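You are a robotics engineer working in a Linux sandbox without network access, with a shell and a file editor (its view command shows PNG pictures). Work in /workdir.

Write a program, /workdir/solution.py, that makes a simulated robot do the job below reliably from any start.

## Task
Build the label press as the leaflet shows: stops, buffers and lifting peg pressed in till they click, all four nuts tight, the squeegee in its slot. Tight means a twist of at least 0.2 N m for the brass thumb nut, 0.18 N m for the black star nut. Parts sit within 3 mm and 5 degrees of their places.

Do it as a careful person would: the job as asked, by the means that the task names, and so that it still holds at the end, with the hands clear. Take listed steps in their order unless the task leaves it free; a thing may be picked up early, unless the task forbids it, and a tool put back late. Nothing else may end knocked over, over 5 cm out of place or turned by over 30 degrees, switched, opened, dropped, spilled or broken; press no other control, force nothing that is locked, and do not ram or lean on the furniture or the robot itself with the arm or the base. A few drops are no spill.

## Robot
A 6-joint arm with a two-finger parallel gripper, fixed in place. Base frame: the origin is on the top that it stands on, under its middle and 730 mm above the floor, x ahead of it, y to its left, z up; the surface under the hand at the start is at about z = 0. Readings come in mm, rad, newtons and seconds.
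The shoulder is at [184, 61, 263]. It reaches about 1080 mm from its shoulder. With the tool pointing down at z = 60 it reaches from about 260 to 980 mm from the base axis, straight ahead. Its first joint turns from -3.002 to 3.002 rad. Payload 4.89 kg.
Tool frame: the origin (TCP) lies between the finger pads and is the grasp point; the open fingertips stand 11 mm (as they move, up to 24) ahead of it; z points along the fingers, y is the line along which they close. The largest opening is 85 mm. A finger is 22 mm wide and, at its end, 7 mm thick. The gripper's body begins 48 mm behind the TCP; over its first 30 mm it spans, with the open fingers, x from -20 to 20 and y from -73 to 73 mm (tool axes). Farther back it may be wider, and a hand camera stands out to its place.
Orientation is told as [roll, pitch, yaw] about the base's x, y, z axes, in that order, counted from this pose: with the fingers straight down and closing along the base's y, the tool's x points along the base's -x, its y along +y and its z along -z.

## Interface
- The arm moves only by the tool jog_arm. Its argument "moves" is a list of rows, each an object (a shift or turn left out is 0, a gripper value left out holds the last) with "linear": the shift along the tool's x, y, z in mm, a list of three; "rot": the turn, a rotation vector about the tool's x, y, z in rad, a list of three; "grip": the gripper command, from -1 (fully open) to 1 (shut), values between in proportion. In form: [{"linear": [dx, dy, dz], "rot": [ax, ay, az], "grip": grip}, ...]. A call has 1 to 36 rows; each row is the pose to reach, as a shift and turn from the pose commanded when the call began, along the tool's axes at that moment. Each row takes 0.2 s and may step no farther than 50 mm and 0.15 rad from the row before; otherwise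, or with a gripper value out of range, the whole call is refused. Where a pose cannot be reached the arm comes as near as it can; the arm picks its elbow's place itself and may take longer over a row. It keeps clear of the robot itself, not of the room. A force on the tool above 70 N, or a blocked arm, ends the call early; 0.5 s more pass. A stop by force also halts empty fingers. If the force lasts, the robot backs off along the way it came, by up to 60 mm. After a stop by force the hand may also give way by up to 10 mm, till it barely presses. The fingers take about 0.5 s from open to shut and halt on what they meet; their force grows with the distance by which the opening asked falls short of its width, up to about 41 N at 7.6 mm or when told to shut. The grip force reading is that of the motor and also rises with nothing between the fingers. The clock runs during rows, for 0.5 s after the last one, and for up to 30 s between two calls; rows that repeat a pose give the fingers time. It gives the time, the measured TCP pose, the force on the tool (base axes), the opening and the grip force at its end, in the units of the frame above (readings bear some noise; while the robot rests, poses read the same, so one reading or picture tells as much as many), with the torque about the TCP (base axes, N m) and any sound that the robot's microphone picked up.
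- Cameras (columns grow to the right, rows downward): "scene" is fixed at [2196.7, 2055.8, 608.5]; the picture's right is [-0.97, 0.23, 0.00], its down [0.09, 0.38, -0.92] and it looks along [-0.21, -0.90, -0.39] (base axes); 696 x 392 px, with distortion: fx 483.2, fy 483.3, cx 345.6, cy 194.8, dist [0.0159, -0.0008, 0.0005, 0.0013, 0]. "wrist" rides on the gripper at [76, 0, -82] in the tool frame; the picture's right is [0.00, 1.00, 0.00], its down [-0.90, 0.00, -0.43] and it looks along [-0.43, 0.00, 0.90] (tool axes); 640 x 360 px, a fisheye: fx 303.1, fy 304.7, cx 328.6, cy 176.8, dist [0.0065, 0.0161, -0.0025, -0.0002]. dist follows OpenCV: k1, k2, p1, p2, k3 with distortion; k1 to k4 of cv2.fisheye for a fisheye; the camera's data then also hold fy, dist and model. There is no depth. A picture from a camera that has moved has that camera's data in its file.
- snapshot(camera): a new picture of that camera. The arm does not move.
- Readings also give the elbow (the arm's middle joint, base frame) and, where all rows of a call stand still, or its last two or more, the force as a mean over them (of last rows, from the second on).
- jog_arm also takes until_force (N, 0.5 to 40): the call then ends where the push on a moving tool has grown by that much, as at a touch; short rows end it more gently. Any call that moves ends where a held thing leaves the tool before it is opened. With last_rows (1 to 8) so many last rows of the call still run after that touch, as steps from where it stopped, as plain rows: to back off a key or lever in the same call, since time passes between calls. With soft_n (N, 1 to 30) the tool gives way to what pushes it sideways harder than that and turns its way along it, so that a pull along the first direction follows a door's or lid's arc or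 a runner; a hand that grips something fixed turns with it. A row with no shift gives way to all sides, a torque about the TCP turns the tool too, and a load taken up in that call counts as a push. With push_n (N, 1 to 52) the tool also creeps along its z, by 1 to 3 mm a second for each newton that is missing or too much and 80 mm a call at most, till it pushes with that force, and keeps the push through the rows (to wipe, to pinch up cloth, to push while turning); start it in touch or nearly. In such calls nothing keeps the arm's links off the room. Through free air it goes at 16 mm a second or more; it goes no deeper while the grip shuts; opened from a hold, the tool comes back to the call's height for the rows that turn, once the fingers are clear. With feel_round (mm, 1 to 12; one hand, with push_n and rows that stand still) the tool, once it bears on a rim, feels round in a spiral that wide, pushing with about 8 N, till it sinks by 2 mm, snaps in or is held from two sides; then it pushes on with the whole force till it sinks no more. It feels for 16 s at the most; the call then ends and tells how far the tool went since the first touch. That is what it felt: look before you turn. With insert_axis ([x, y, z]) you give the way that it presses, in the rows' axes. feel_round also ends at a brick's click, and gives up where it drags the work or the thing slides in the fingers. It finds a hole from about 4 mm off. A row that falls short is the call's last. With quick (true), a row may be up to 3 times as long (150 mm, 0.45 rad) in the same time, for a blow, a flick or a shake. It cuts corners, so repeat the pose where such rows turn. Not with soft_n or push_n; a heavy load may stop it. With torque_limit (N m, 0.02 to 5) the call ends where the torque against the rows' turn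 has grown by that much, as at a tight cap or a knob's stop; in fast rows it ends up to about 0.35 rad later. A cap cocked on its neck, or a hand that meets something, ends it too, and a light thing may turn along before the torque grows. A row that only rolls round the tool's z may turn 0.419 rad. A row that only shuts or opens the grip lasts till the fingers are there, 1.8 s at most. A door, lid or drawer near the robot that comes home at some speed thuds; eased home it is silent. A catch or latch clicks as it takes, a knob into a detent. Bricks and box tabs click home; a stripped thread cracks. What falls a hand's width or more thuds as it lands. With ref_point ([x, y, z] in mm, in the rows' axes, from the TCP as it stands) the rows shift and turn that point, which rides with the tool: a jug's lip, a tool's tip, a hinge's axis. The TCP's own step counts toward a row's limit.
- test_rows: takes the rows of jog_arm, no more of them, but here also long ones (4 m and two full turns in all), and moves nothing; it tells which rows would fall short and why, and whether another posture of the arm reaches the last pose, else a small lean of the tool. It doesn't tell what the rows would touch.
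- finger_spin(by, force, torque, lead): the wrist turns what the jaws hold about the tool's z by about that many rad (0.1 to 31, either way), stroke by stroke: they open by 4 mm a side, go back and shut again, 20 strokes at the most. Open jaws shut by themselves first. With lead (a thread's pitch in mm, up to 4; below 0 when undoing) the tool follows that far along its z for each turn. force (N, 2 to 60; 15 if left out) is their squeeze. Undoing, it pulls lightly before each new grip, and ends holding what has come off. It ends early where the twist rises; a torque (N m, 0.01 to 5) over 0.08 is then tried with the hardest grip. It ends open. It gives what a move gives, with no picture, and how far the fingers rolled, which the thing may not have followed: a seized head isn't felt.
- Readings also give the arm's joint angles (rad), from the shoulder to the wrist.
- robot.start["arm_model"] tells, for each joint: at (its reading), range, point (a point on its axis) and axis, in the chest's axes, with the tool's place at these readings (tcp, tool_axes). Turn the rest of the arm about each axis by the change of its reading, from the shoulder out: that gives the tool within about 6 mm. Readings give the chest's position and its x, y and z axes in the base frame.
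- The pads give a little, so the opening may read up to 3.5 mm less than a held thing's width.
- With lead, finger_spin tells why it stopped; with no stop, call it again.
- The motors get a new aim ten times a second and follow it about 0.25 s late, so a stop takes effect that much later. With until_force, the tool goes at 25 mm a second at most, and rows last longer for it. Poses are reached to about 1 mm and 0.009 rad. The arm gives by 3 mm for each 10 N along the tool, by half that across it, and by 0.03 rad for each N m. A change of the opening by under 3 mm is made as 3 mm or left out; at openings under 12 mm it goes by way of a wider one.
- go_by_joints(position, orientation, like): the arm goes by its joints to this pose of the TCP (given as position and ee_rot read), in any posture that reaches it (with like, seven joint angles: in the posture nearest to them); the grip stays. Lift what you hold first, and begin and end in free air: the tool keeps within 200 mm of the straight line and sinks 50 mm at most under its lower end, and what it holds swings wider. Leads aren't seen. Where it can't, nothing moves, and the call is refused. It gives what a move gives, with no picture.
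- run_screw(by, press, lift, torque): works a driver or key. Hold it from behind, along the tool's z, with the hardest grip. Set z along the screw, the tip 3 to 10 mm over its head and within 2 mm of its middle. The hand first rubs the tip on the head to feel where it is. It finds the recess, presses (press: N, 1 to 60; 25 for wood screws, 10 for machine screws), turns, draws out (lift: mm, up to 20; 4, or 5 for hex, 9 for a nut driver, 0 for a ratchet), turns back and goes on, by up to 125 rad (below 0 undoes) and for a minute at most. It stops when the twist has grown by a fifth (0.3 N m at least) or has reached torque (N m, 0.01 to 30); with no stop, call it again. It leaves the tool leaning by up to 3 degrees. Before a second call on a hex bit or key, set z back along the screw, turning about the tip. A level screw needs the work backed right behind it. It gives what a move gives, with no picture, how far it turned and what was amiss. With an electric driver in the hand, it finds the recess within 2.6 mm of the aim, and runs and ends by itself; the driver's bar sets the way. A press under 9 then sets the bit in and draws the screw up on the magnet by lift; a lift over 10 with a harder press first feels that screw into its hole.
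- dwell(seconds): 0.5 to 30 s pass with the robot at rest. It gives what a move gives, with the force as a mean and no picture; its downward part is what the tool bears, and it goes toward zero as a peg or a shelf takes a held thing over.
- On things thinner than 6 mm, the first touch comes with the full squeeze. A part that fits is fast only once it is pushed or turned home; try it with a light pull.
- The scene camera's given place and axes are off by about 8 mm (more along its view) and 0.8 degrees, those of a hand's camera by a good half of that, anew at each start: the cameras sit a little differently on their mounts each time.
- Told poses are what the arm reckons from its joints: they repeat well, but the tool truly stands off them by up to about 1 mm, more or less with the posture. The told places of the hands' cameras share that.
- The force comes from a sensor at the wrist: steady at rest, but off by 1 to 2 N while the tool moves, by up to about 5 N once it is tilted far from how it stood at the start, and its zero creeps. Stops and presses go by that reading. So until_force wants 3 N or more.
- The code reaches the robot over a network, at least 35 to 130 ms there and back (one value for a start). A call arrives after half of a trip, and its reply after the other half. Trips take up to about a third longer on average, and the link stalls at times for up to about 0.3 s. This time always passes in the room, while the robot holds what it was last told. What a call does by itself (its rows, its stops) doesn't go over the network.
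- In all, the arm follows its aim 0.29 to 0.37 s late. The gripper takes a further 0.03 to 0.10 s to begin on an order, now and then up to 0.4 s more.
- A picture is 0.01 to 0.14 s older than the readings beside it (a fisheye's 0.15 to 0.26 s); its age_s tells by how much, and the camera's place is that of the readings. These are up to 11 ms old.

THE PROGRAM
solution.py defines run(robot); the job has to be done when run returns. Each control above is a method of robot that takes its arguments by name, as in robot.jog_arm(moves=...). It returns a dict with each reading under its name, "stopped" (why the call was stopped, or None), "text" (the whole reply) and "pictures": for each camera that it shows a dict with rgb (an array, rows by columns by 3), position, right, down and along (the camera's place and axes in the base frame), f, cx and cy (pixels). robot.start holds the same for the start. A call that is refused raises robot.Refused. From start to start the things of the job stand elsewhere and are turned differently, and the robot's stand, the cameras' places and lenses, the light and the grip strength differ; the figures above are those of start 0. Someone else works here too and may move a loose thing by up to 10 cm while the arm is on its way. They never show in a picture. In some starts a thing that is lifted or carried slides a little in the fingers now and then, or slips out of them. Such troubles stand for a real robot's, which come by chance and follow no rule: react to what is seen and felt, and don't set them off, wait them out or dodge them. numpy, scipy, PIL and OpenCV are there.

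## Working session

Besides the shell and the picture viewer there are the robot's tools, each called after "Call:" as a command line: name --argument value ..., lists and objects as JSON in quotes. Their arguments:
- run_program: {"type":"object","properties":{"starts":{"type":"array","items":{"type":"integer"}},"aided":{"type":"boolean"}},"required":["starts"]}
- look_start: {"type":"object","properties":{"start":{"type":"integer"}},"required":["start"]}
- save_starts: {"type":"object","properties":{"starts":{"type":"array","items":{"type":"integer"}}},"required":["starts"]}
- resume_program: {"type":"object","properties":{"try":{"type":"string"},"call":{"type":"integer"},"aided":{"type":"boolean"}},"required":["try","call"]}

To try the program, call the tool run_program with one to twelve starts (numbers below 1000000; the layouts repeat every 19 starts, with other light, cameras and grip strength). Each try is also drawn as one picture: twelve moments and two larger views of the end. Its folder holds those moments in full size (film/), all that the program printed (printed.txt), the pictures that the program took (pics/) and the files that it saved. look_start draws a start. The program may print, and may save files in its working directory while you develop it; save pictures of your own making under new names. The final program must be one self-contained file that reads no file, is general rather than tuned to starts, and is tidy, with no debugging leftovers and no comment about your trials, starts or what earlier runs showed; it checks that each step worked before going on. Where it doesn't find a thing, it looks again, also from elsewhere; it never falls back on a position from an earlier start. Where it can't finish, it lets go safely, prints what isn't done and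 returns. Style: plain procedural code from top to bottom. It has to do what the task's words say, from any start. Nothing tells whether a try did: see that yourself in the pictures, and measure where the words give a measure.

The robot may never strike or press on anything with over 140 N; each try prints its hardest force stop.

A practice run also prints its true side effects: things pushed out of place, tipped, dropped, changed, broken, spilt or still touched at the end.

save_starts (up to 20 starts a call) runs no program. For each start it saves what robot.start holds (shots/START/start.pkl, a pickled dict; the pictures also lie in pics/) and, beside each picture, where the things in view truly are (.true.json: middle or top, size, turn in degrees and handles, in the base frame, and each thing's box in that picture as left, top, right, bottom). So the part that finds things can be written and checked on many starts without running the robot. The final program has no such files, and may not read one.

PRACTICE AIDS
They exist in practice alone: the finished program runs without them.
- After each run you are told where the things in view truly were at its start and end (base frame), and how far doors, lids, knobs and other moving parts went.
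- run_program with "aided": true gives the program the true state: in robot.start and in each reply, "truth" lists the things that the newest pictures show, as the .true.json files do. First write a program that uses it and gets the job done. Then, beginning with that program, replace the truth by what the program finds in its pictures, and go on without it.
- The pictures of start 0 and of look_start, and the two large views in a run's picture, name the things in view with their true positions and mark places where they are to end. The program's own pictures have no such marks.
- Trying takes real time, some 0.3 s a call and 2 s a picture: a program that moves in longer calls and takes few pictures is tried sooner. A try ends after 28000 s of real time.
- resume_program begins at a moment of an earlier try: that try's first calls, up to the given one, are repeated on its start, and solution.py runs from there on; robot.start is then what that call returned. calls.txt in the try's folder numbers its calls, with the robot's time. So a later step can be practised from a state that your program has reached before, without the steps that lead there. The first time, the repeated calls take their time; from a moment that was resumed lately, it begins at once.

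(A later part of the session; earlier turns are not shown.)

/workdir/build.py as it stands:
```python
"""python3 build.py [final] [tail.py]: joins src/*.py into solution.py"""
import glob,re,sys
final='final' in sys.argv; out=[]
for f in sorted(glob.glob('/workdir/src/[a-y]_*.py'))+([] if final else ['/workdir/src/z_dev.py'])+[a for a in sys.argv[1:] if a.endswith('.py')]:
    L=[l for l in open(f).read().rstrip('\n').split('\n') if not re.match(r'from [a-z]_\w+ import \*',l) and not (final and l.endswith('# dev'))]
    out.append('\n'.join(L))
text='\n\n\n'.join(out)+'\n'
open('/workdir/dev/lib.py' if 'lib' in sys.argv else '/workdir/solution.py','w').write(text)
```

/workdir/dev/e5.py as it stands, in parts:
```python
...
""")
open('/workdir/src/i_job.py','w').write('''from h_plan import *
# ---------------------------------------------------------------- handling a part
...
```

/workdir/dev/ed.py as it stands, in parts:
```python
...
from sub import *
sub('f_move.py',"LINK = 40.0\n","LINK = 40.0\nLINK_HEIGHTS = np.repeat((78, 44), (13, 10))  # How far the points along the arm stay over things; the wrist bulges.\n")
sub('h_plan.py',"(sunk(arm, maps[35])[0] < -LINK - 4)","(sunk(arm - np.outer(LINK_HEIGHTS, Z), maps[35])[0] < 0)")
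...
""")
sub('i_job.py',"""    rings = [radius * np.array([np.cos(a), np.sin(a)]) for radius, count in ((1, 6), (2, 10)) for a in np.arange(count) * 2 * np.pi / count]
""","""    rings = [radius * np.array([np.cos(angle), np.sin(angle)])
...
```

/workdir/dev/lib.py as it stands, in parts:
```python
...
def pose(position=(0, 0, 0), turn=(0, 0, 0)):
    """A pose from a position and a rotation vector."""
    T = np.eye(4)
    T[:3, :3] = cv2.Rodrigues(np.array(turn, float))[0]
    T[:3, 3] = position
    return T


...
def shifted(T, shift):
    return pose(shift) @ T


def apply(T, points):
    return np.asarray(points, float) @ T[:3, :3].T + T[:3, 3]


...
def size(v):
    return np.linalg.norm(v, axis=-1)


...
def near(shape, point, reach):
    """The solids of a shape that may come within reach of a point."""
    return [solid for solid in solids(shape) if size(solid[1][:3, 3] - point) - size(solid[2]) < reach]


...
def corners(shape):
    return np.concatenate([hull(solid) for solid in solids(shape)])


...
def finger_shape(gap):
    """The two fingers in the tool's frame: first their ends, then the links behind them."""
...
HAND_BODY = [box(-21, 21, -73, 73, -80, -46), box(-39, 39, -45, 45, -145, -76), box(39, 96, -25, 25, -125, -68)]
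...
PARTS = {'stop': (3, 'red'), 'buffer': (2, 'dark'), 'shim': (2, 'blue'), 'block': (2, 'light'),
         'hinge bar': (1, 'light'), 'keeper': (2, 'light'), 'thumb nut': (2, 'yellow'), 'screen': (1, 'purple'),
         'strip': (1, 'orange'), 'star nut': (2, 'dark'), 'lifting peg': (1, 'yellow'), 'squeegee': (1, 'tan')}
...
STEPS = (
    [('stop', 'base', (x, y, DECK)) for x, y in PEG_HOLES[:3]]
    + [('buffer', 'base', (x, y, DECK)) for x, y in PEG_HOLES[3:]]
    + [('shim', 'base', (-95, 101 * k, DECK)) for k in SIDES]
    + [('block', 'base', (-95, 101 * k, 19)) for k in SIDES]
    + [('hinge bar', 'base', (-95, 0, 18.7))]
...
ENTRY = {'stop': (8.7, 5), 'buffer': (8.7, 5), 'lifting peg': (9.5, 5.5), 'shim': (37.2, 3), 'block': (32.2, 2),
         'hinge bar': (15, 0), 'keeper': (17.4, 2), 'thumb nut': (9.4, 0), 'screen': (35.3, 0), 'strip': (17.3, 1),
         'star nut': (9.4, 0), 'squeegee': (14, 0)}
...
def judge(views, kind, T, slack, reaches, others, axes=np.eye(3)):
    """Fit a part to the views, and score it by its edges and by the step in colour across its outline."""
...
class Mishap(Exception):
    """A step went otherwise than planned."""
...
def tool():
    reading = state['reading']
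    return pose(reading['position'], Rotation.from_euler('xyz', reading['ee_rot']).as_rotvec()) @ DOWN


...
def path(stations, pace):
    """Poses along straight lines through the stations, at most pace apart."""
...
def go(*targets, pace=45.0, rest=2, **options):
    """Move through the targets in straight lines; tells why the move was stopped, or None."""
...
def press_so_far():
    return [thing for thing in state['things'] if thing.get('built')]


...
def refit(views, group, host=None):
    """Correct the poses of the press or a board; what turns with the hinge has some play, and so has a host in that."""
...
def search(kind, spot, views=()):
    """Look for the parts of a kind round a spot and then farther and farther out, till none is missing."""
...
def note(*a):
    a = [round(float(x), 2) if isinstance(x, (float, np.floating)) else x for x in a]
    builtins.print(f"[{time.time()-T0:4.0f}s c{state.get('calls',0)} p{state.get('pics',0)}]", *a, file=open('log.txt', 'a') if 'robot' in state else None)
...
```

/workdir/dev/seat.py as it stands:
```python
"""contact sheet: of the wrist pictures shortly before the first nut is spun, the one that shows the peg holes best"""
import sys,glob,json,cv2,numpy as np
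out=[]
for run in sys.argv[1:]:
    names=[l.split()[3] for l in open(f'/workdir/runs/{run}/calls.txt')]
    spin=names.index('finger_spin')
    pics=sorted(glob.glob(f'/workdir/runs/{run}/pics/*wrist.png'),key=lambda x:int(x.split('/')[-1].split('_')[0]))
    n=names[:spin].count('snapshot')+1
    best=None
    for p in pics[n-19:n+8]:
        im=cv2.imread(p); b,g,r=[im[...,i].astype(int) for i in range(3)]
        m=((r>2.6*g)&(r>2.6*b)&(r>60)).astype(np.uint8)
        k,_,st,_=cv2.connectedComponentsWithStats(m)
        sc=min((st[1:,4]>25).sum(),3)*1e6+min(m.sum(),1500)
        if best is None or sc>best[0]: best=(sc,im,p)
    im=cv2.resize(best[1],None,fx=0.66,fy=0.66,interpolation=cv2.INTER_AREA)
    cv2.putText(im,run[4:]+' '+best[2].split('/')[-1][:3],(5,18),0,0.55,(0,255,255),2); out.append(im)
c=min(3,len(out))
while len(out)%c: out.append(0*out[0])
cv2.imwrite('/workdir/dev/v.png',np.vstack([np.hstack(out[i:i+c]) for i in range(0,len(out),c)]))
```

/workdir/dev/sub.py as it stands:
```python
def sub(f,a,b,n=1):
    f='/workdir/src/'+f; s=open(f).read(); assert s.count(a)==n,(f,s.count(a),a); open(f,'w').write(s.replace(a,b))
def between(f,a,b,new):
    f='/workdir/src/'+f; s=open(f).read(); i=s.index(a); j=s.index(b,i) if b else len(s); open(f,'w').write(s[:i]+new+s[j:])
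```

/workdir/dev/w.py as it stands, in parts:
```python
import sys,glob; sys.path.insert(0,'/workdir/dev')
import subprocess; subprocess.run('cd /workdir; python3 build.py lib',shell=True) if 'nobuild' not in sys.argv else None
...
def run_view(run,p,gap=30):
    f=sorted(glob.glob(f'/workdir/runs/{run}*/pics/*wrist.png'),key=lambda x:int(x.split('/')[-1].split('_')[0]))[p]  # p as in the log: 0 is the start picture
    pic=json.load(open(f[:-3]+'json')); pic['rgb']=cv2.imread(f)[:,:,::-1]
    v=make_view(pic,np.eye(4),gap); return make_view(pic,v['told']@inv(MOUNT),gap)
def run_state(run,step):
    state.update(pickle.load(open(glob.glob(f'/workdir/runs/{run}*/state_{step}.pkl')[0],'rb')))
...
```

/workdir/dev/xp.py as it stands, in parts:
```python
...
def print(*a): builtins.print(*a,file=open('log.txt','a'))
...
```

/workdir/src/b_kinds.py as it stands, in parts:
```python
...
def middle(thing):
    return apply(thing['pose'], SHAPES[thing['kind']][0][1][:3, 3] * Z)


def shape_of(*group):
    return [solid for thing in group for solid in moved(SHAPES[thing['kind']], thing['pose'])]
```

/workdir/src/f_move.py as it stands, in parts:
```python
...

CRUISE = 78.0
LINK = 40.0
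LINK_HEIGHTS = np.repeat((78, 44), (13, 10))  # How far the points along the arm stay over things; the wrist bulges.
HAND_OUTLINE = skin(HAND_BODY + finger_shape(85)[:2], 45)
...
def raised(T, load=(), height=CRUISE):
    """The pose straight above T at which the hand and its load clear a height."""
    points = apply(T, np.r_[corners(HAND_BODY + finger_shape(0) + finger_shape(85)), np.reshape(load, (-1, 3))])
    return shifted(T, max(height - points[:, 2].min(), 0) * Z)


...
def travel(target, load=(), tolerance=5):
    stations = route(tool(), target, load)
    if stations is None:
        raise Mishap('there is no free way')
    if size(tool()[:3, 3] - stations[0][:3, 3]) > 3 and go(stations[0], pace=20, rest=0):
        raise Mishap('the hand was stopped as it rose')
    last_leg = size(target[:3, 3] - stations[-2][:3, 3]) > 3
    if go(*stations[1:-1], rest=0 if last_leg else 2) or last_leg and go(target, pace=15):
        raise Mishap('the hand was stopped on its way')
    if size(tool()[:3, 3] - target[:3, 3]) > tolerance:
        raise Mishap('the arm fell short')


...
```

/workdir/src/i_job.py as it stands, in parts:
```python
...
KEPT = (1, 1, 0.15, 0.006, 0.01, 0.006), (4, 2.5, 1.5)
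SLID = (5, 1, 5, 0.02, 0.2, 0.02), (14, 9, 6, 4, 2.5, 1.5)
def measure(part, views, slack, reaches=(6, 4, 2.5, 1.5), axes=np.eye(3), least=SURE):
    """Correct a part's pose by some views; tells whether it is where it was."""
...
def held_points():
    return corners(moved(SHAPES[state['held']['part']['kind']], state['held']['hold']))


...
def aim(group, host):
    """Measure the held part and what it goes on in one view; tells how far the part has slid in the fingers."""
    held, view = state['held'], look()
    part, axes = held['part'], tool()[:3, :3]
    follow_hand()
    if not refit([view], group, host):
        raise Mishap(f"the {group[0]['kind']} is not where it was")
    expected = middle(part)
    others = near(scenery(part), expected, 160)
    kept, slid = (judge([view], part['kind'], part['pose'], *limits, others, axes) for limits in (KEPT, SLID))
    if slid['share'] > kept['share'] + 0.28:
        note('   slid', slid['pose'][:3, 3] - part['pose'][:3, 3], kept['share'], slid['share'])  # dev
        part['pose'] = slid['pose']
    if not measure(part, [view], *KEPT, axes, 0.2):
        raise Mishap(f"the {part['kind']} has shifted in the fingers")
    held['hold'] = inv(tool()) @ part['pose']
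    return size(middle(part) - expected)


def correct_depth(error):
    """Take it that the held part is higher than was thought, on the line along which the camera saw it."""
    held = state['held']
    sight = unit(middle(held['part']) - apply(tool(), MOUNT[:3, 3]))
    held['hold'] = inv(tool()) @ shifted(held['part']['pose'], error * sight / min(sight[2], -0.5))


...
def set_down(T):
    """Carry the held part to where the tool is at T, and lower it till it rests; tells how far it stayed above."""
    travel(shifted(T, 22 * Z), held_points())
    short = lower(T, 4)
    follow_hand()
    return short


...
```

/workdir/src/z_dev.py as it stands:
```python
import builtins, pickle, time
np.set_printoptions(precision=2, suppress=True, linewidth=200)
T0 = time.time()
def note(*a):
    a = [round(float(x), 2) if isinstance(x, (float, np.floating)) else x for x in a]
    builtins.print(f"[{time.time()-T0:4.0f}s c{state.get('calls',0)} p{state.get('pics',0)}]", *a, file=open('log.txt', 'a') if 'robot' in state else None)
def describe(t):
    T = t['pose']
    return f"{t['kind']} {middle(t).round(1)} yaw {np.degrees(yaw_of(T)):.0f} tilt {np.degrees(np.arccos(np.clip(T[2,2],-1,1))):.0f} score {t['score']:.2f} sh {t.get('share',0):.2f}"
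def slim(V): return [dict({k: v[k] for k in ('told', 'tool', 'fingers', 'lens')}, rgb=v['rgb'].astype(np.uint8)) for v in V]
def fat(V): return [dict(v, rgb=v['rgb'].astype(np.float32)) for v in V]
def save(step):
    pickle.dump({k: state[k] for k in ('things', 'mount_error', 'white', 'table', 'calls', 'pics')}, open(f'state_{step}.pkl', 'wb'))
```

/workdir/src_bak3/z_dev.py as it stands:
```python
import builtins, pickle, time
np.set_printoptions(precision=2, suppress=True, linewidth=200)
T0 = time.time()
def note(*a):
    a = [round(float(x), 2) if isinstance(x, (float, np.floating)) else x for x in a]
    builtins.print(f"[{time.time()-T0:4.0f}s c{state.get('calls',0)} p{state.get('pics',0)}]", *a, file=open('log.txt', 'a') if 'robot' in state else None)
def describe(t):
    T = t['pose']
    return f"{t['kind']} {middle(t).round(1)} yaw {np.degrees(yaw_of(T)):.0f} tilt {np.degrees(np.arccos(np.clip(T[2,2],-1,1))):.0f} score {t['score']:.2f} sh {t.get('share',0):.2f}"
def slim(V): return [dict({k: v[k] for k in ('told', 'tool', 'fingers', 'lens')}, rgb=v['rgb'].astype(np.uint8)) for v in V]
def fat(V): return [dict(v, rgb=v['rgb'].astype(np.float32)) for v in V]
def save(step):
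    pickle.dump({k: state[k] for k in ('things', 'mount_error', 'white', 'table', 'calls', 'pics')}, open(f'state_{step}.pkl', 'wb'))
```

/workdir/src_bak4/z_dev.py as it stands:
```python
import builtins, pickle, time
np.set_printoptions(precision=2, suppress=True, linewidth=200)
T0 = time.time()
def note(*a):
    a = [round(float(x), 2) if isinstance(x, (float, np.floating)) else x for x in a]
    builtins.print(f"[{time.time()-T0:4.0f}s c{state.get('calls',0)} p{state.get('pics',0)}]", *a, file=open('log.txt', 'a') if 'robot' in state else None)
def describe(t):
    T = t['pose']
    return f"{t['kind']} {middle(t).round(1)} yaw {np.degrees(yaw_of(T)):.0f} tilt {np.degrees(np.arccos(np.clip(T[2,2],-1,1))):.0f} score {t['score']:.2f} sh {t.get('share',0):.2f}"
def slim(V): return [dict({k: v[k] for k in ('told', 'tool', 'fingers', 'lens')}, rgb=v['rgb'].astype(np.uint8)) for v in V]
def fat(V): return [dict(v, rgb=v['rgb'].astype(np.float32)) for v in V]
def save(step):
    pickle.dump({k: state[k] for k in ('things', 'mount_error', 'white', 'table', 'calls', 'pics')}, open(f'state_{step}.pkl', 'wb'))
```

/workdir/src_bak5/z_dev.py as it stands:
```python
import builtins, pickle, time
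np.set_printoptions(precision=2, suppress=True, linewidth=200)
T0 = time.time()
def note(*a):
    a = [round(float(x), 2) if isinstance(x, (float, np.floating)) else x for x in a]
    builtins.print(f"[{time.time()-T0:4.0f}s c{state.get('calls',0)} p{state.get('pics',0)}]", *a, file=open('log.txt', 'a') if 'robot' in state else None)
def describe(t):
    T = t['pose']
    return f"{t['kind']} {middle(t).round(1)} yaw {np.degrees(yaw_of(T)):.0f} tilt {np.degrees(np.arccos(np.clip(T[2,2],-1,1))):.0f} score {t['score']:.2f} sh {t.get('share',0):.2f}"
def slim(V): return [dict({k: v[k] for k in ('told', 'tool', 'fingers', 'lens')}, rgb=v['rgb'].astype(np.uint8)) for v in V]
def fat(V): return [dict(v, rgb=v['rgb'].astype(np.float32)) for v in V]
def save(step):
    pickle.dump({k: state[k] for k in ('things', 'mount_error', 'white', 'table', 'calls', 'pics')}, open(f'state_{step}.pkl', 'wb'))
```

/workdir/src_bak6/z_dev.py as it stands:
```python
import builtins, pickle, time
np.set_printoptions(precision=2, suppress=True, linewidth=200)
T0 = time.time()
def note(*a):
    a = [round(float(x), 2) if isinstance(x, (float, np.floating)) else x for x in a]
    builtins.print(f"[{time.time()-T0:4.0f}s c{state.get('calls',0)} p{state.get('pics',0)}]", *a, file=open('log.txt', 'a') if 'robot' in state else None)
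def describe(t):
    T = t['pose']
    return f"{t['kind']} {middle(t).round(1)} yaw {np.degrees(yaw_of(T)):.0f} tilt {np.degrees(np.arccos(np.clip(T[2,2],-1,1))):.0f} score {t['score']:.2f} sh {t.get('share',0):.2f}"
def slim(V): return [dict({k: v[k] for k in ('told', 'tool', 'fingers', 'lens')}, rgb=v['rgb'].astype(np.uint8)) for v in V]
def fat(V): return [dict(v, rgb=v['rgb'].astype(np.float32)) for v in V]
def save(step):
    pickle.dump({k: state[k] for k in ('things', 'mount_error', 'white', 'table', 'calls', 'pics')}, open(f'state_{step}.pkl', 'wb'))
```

```bash
cd /workdir; cp -r src src_bak7; python3 - <<'E'
import sys; sys.path.insert(0,'/workdir/dev')
from sub import *
sub('f_move.py','''CRUISE = 78.0
''','''CRUISE = 78.0
SAG = 20.0  # How far a carried part may slide down in the fingers unnoticed.
''')
sub('f_move.py','''    points = apply(T, np.r_[corners(HAND_BODY + finger_shape(0) + finger_shape(85)), np.reshape(load, (-1, 3))])
    return shifted(T, max(height - points[:, 2].min(), 0) * Z)''','''    hand = apply(T, corners(HAND_BODY + finger_shape(0) + finger_shape(85)))
    points = np.r_[hand, apply(T, np.reshape(load, (-1, 3))) - SAG * Z]
    return shifted(T, max(height - points[:, 2].min(), 0) * Z)''')
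sub('f_move.py',"last_leg and go(target, pace=15):","last_leg and go(target, pace=15, until_force=15):")
sub('i_job.py','''    travel(shifted(T, 22 * Z), held_points())
    short''','''    travel(raised(T, held_points()), held_points())
    go(shifted(T, 22 * Z), pace=15, rest=0, until_force=8)
    short''')
sub('i_job.py','''    kept, slid = (judge([view], part['kind'], part['pose'], *limits, others, axes) for limits in (KEPT, SLID))
    if slid['share'] > kept['share'] + 0.28:
        note('   slid', slid['pose'][:3, 3] - part['pose'][:3, 3], kept['share'], slid['share'])  # dev
        part['pose'] = slid['pose']
    if not measure(part, [view], *KEPT, axes, 0.2):
        raise Mishap(f"the {part['kind']} has shifted in the fingers")
    held['hold'] = inv(tool()) @ part['pose']
    return size(middle(part) - expected)
''','''    kept = judge([view], part['kind'], part['pose'], *KEPT, others, axes)
    for drop in (0, 6, 12):
        slid = judge([view], part['kind'], shifted(kept['pose'], -drop * Z) if drop else part['pose'], *SLID, others, axes)
        if slid['share'] > kept['share'] + 0.28:
            note('   slid', drop, slid['pose'][:3, 3] - part['pose'][:3, 3], kept['share'], slid['share'])  # dev
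            part['pose'] = slid['pose']
        if measure(part, [view], *KEPT, axes, 0.2):
            held['hold'] = inv(tool()) @ part['pose']
            return size(middle(part) - expected)
    raise Mishap(f"the {part['kind']} has shifted in the fingers")
''')
E
python3 build.py lib; cat > dev/t5.py <<'E'
import sys; sys.argv.append('nobuild'); sys.path.insert(0,'/workdir/dev')
from w import *
import re,os,lib,collections
lib.note=lambda *a:None
cases=[]
for f in sorted(glob.glob('/workdir/runs/06[236]_start*/log.txt')):
    run=f.split('/')[-2]
    L=open(f).read().split('\n'); step=0
    for i,l in enumerate(L):
        m=re.search(r"STEP (\d+)",l)
        if m: step=int(m[1]); seen=False
        m=re.search(r"gap ([\d.]+)",l)
        if m: gap=float(m[1])
        if 'refit base' in l and ' gap ' in L[i-1] and not seen:
            seen=True
            if not any('slid' in x or 'MISHAP' in x for x in L[i+1:i+6]): cases.append((run,step,int(re.search(r"p(\d+)\]",l)[1]),gap))
print(len(cases))
rng=np.random.default_rng(0); res=collections.defaultdict(list)
for run,step,p,gap in cases:
    kind,hk,place=STEPS[step]
    if kind not in ('screen','hinge bar','strip','squeegee') and rng.random()<0.6: continue
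    run_state(run,step); v=run_view(run,p,gap)
    host=[t for t in press_so_far() if t['kind']==hk][0]
    T=shifted(host['pose']@pose(place),(ENTRY[kind][0]+14)*Z)
    refit([v],press_so_far(),host)
    others=near(shape_of(*press_so_far()),T[:3,3],160); axes=v['tool'][:3,:3]
    true=judge([v],kind,T,*KEPT,others,axes)
    if true['share']<0.5: continue
    T=true['pose']; mid=lambda U:middle({'kind':kind,'pose':U})
    def accept(s): return s['score']>0.2 or s['contrast']>0.55 or PARTS[kind][1]=='light' and s['share']>0.55
    for up in (4,7,10,13):
        c=v['tool'][:3,3]+22*axes[:,2]
        P=pose(c+up*Z)@pose(turn=axes[:,1]*rng.normal()*0.02+axes[:,0]*rng.normal()*0.015)@pose(-c)@T
        kept=judge([v],kind,P,*KEPT,others,axes)
        slids=[judge([v],kind,shifted(P,-d*Z),*SLID,others,axes) for d in (0,6,12)]
        def fin(s):
            Q=s['pose'] if s['share']>kept['share']+0.28 else P
            r=judge([v],kind,Q,*KEPT,others,axes)
            return None if not accept(r) else size(mid(r['pose'])-mid(T))
        e=[fin(s) for s in slids]
        old=e[0]; seq=next((x for x in e if x is not None),None)
        bs=fin(max(slids,key=lambda s:s['share']))
        res[kind,up].append((old,seq,bs))
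def f(a): return '%2d ok %2d wrong %2d none'%(sum(x is not None and x<1.5 for x in a),sum(x is not None and x>=1.5 for x in a),sum(x is None for x in a))
for k,a in res.items(): print('%-12s %2d'%k,' | '.join(f([x[j] for x in a]) for j in range(3)))
E
time python3 dev/t5.py
```

```text
337
stop          4 13 ok  8 wrong  1 none | 13 ok  9 wrong  0 none | 14 ok  8 wrong  0 none
stop          7  6 ok  4 wrong 12 none | 15 ok  7 wrong  0 none | 16 ok  6 wrong  0 none
stop         10  0 ok  6 wrong 16 none | 10 ok 11 wrong  1 none | 12 ok  9 wrong  1 none
stop         13  0 ok  3 wrong 19 none | 13 ok  9 wrong  0 none | 16 ok  6 wrong  0 none
shim          4 15 ok  3 wrong  0 none | 15 ok  3 wrong  0 none | 15 ok  3 wrong  0 none
shim          7  4 ok 13 wrong  1 none |  5 ok 13 wrong  0 none | 14 ok  4 wrong  0 none
shim         10  2 ok 11 wrong  5 none |  7 ok 11 wrong  0 none | 17 ok  1 wrong  0 none
shim         13  0 ok  4 wrong 14 none |  2 ok 16 wrong  0 none | 15 ok  3 wrong  0 none
hinge bar     4  3 ok 13 wrong  1 none |  3 ok 13 wrong  1 none |  3 ok 13 wrong  1 none
hinge bar     7  4 ok 12 wrong  1 none |  4 ok 12 wrong  1 none |  6 ok 10 wrong  1 none
hinge bar    10  7 ok  8 wrong  2 none |  8 ok  9 wrong  0 none | 13 ok  4 wrong  0 none
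hinge bar    13  5 ok  5 wrong  7 none |  9 ok  8 wrong  0 none | 15 ok  2 wrong  0 none
screen        4  5 ok 11 wrong  0 none |  5 ok 11 wrong  0 none |  5 ok 11 wrong  0 none
screen        7  5 ok  8 wrong  3 none |  6 ok 10 wrong  0 none |  7 ok  9 wrong  0 none
screen       10  1 ok  9 wrong  6 none |  4 ok 12 wrong  0 none |  7 ok  9 wrong  0 none
screen       13  0 ok  6 wrong 10 none |  6 ok 10 wrong  0 none |  7 ok  9 wrong  0 none
squeegee      4  8 ok  8 wrong  0 none |  8 ok  8 wrong  0 none |  8 ok  8 wrong  0 none
squeegee      7 12 ok  4 wrong  0 none | 12 ok  4 wrong  0 none | 12 ok  4 wrong  0 none
squeegee     10  7 ok  9 wrong  0 none |  7 ok  9 wrong  0 none | 12 ok  4 wrong  0 none
squeegee     13  7 ok  8 wrong  1 none |  8 ok  8 wrong  0 none | 11 ok  5 wrong  0 none
buffer        4  4 ok 17 wrong  0 none |  4 ok 17 wrong  0 none |  5 ok 16 wrong  0 none
buffer        7  2 ok 19 wrong  0 none |  2 ok 19 wrong  0 none |  3 ok 18 wrong  0 none
buffer       10  1 ok  9 wrong 11 none |  2 ok 18 wrong  1 none |  3 ok 17 wrong  1 none
buffer       13  0 ok  3 wrong 18 none |  2 ok 19 wrong  0 none |  4 ok 17 wrong  0 none
block         4 10 ok  0 wrong  0 none | 10 ok  0 wrong  0 none | 10 ok  0 wrong  0 none
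block         7 10 ok  0 wrong  0 none | 10 ok  0 wrong  0 none | 10 ok  0 wrong  0 none
block        10  9 ok  0 wrong  1 none | 10 ok  0 wrong  0 none | 10 ok  0 wrong  0 none
block        13  4 ok  1 wrong  5 none |  9 ok  1 wrong  0 none | 10 ok  0 wrong  0 none
thumb nut     4  2 ok  8 wrong  0 none |  2 ok  8 wrong  0 none |  4 ok  6 wrong  0 none
thumb nut     7  0 ok  2 wrong  8 none |  3 ok  7 wrong  0 none |  3 ok  7 wrong  0 none
thumb nut    10  0 ok  3 wrong  7 none |  1 ok  9 wrong  0 none |  2 ok  8 wrong  0 none
thumb nut    13  0 ok  0 wrong 10 none |  3 ok  7 wrong  0 none |  3 ok  7 wrong  0 none
strip         4  3 ok  7 wrong  0 none |  3 ok  7 wrong  0 none |  4 ok  6 wrong  0 none
strip         7  2 ok  8 wrong  0 none |  2 ok  8 wrong  0 none |  5 ok  5 wrong  0 none
strip        10  0 ok  8 wrong  2 none |  0 ok 10 wrong  0 none |  4 ok  6 wrong  0 none
strip        13  0 ok  6 wrong  4 none |  2 ok  8 wrong  0 none |  5 ok  5 wrong  0 none
keeper        4  8 ok  5 wrong  1 none |  8 ok  5 wrong  1 none |  8 ok  5 wrong  1 none
keeper        7  0 ok  1 wrong 13 none |  9 ok  5 wrong  0 none | 10 ok  4 wrong  0 none
keeper       10  0 ok  0 wrong 14 none |  9 ok  5 wrong  0 none |  9 ok  5 wrong  0 none
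keeper       13  0 ok  0 wrong 14 none |  8 ok  6 wrong  0 none |  9 ok  5 wrong  0 none
star nut      4  1 ok  3 wrong  0 none |  1 ok  3 wrong  0 none |  1 ok  3 wrong  0 none
star nut      7  0 ok  1 wrong  3 none |  1 ok  3 wrong  0 none |  1 ok  3 wrong  0 none
star nut     10  0 ok  0 wrong  4 none |  0 ok  4 wrong  0 none |  0 ok  4 wrong  0 none
star nut     13  0 ok  0 wrong  4 none |  1 ok  3 wrong  0 none |  1 ok  3 wrong  0 none
lifting peg   4  5 ok  3 wrong  0 none |  5 ok  3 wrong  0 none |  5 ok  3 wrong  0 none
lifting peg   7  2 ok  2 wrong  4 none |  5 ok  3 wrong  0 none |  5 ok  3 wrong  0 none
lifting peg  10  0 ok  1 wrong  7 none |  6 ok  2 wrong  0 none |  6 ok  2 wrong  0 none
lifting peg  13  0 ok  0 wrong  8 none |  5 ok  3 wrong  0 none |  6 ok  2 wrong  0 none
real	2m3.114s
user	1m59.648s
sys	0m1.626s
```

```bash
cd /workdir; python3 - <<'E'
s=open('dev/t5.py').read()
s=s.replace("if kind not in ('screen','hinge bar','strip','squeegee') and rng.random()<0.6: continue","if kind in ROUND: continue")
s=s.replace("for up in (4,7,10,13):","for up in (0,4,8,12):").replace("rng.normal()*0.02+","rng.normal()*0.02*(up>0)+").replace("rng.normal()*0.015)","rng.normal()*0.015*(up>0))")
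s=s.replace("    true=judge","    T0=T\n    true=judge").replace("        kept=judge([v],kind,P","        if up==0: P=T0\n        kept=judge([v],kind,P")
s=s.replace("size(mid(r['pose'])-mid(T))","size((mid(r['pose'])-mid(T))[:2])")
s=s.replace("def f(a): return '%2d ok %2d wrong %2d none'%(sum(x is not None and x<1.5 for x in a),sum(x is not None and x>=1.5 for x in a),sum(x is None for x in a))",
"def f(a): return '%2d ok %2d <2.5 %2d wrong %2d none'%(sum(x is not None and x<0.8 for x in a),sum(x is not None and 0.8<=x<2.5 for x in a),sum(x is not None and x>=2.5 for x in a),sum(x is None for x in a))")
s=s.replace("for j in range(3)","for j in (0,2)")
open('dev/t6.py','w').write(s)
E
time python3 dev/t6.py
```

```text
337
shim          0 34 ok  0 <2.5  0 wrong  0 none | 34 ok  0 <2.5  0 wrong  0 none
shim          4 30 ok  4 <2.5  0 wrong  0 none | 30 ok  4 <2.5  0 wrong  0 none
shim          8 21 ok  5 <2.5  2 wrong  6 none | 29 ok  4 <2.5  1 wrong  0 none
shim         12  6 ok  5 <2.5  2 wrong 21 none | 29 ok  4 <2.5  1 wrong  0 none
block         0 33 ok  0 <2.5  0 wrong  0 none | 33 ok  0 <2.5  0 wrong  0 none
block         4 33 ok  0 <2.5  0 wrong  0 none | 33 ok  0 <2.5  0 wrong  0 none
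block         8 28 ok  0 <2.5  0 wrong  5 none | 33 ok  0 <2.5  0 wrong  0 none
block        12 19 ok  1 <2.5  0 wrong 13 none | 33 ok  0 <2.5  0 wrong  0 none
hinge bar     0 17 ok  0 <2.5  0 wrong  0 none | 17 ok  0 <2.5  0 wrong  0 none
hinge bar     4 16 ok  1 <2.5  0 wrong  0 none | 16 ok  1 <2.5  0 wrong  0 none
hinge bar     8 13 ok  3 <2.5  0 wrong  1 none | 13 ok  3 <2.5  0 wrong  1 none
hinge bar    12 13 ok  1 <2.5  0 wrong  3 none | 16 ok  1 <2.5  0 wrong  0 none
keeper        0 32 ok  0 <2.5  0 wrong  0 none | 32 ok  0 <2.5  0 wrong  0 none
keeper        4 14 ok 15 <2.5  1 wrong  2 none | 14 ok 15 <2.5  1 wrong  2 none
keeper        8  2 ok  1 <2.5  0 wrong 29 none | 16 ok 13 <2.5  1 wrong  2 none
keeper       12  0 ok  0 <2.5  1 wrong 31 none | 18 ok 12 <2.5  2 wrong  0 none
screen        0 14 ok  1 <2.5  0 wrong  1 none | 14 ok  1 <2.5  0 wrong  1 none
screen        4 14 ok  2 <2.5  0 wrong  0 none | 14 ok  2 <2.5  0 wrong  0 none
screen        8  9 ok  1 <2.5  0 wrong  6 none | 14 ok  2 <2.5  0 wrong  0 none
screen       12  2 ok  3 <2.5  0 wrong 11 none | 14 ok  2 <2.5  0 wrong  0 none
squeegee      0 16 ok  0 <2.5  0 wrong  0 none | 16 ok  0 <2.5  0 wrong  0 none
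squeegee      4 16 ok  0 <2.5  0 wrong  0 none | 16 ok  0 <2.5  0 wrong  0 none
squeegee      8 14 ok  1 <2.5  0 wrong  1 none | 15 ok  1 <2.5  0 wrong  0 none
squeegee     12 16 ok  0 <2.5  0 wrong  0 none | 16 ok  0 <2.5  0 wrong  0 none
strip         0 10 ok  0 <2.5  0 wrong  0 none | 10 ok  0 <2.5  0 wrong  0 none
strip         4  7 ok  3 <2.5  0 wrong  0 none |  8 ok  2 <2.5  0 wrong  0 none
strip         8  8 ok  1 <2.5  0 wrong  1 none |  9 ok  1 <2.5  0 wrong  0 none
strip        12  2 ok  4 <2.5  0 wrong  4 none |  8 ok  2 <2.5  0 wrong  0 none
real	2m10.332s
user	2m8.937s
sys	0m0.792s
```

```bash
cd /workdir; python3 - <<'E'
import sys; sys.path.insert(0,'/workdir/dev')
from sub import *
s=open('/workdir/src/i_job.py').read()
a=s.index("    kept = judge([view], part['kind'], part['pose'], *KEPT"); b=s.index("def correct_depth")
s=s[:a]+'''    kept = judge([view], part['kind'], part['pose'], *KEPT, others, axes)
    slid = max((judge([view], part['kind'], shifted(part['pose'], -drop * Z), *SLID, others, axes)
                for drop in ((0,) if part['kind'] in ROUND else (0, 6, 12))), key=lambda seen: seen['share'])
    if slid['share'] > kept['share'] + 0.28:
        note('   slid', slid['pose'][:3, 3] - part['pose'][:3, 3], kept['share'], slid['share'])  # dev
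        part['pose'] = slid['pose']
    if not measure(part, [view], *KEPT, axes, 0.2):
        raise Mishap(f"the {part['kind']} has shifted in the fingers")
    held['hold'] = inv(tool()) @ part['pose']
    return size(middle(part) - expected)


'''+s[b:]
open('/workdir/src/i_job.py','w').write(s)
E
diff -r src_bak7 src; python3 dev/seat.py 067_start300 067_start301 067_start302 067_start303 067_start304 067_start305 067_start306 067_start307 067_start308
```

```text
diff -r src_bak7/f_move.py src/f_move.py
4a5
> SAG = 20.0  # How far a carried part may slide down in the fingers unnoticed.
38c39,40
<     points = apply(T, np.r_[corners(HAND_BODY + finger_shape(0) + finger_shape(85)), np.reshape(load, (-1, 3))])
---
>     hand = apply(T, corners(HAND_BODY + finger_shape(0) + finger_shape(85)))
>     points = np.r_[hand, apply(T, np.reshape(load, (-1, 3))) - SAG * Z]
62c64
<     if go(*stations[1:-1], rest=0 if last_leg else 2) or last_leg and go(target, pace=15):
---
>     if go(*stations[1:-1], rest=0 if last_leg else 2) or last_leg and go(target, pace=15, until_force=15):
diff -r src_bak7/i_job.py src/i_job.py
81c81,83
<     kept, slid = (judge([view], part['kind'], part['pose'], *limits, others, axes) for limits in (KEPT, SLID))
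---
>     kept = judge([view], part['kind'], part['pose'], *KEPT, others, axes)
>     slid = max((judge([view], part['kind'], shifted(part['pose'], -drop * Z), *SLID, others, axes)
>                 for drop in ((0,) if part['kind'] in ROUND else (0, 6, 12))), key=lambda seen: seen['share'])
153c155,156
<     travel(shifted(T, 22 * Z), held_points())
---
>     travel(raised(T, held_points()), held_points())
>     go(shifted(T, 22 * Z), pace=15, rest=0, until_force=8)
```

```bash
cd /workdir; python3 build.py
```

```text
(no output)
```

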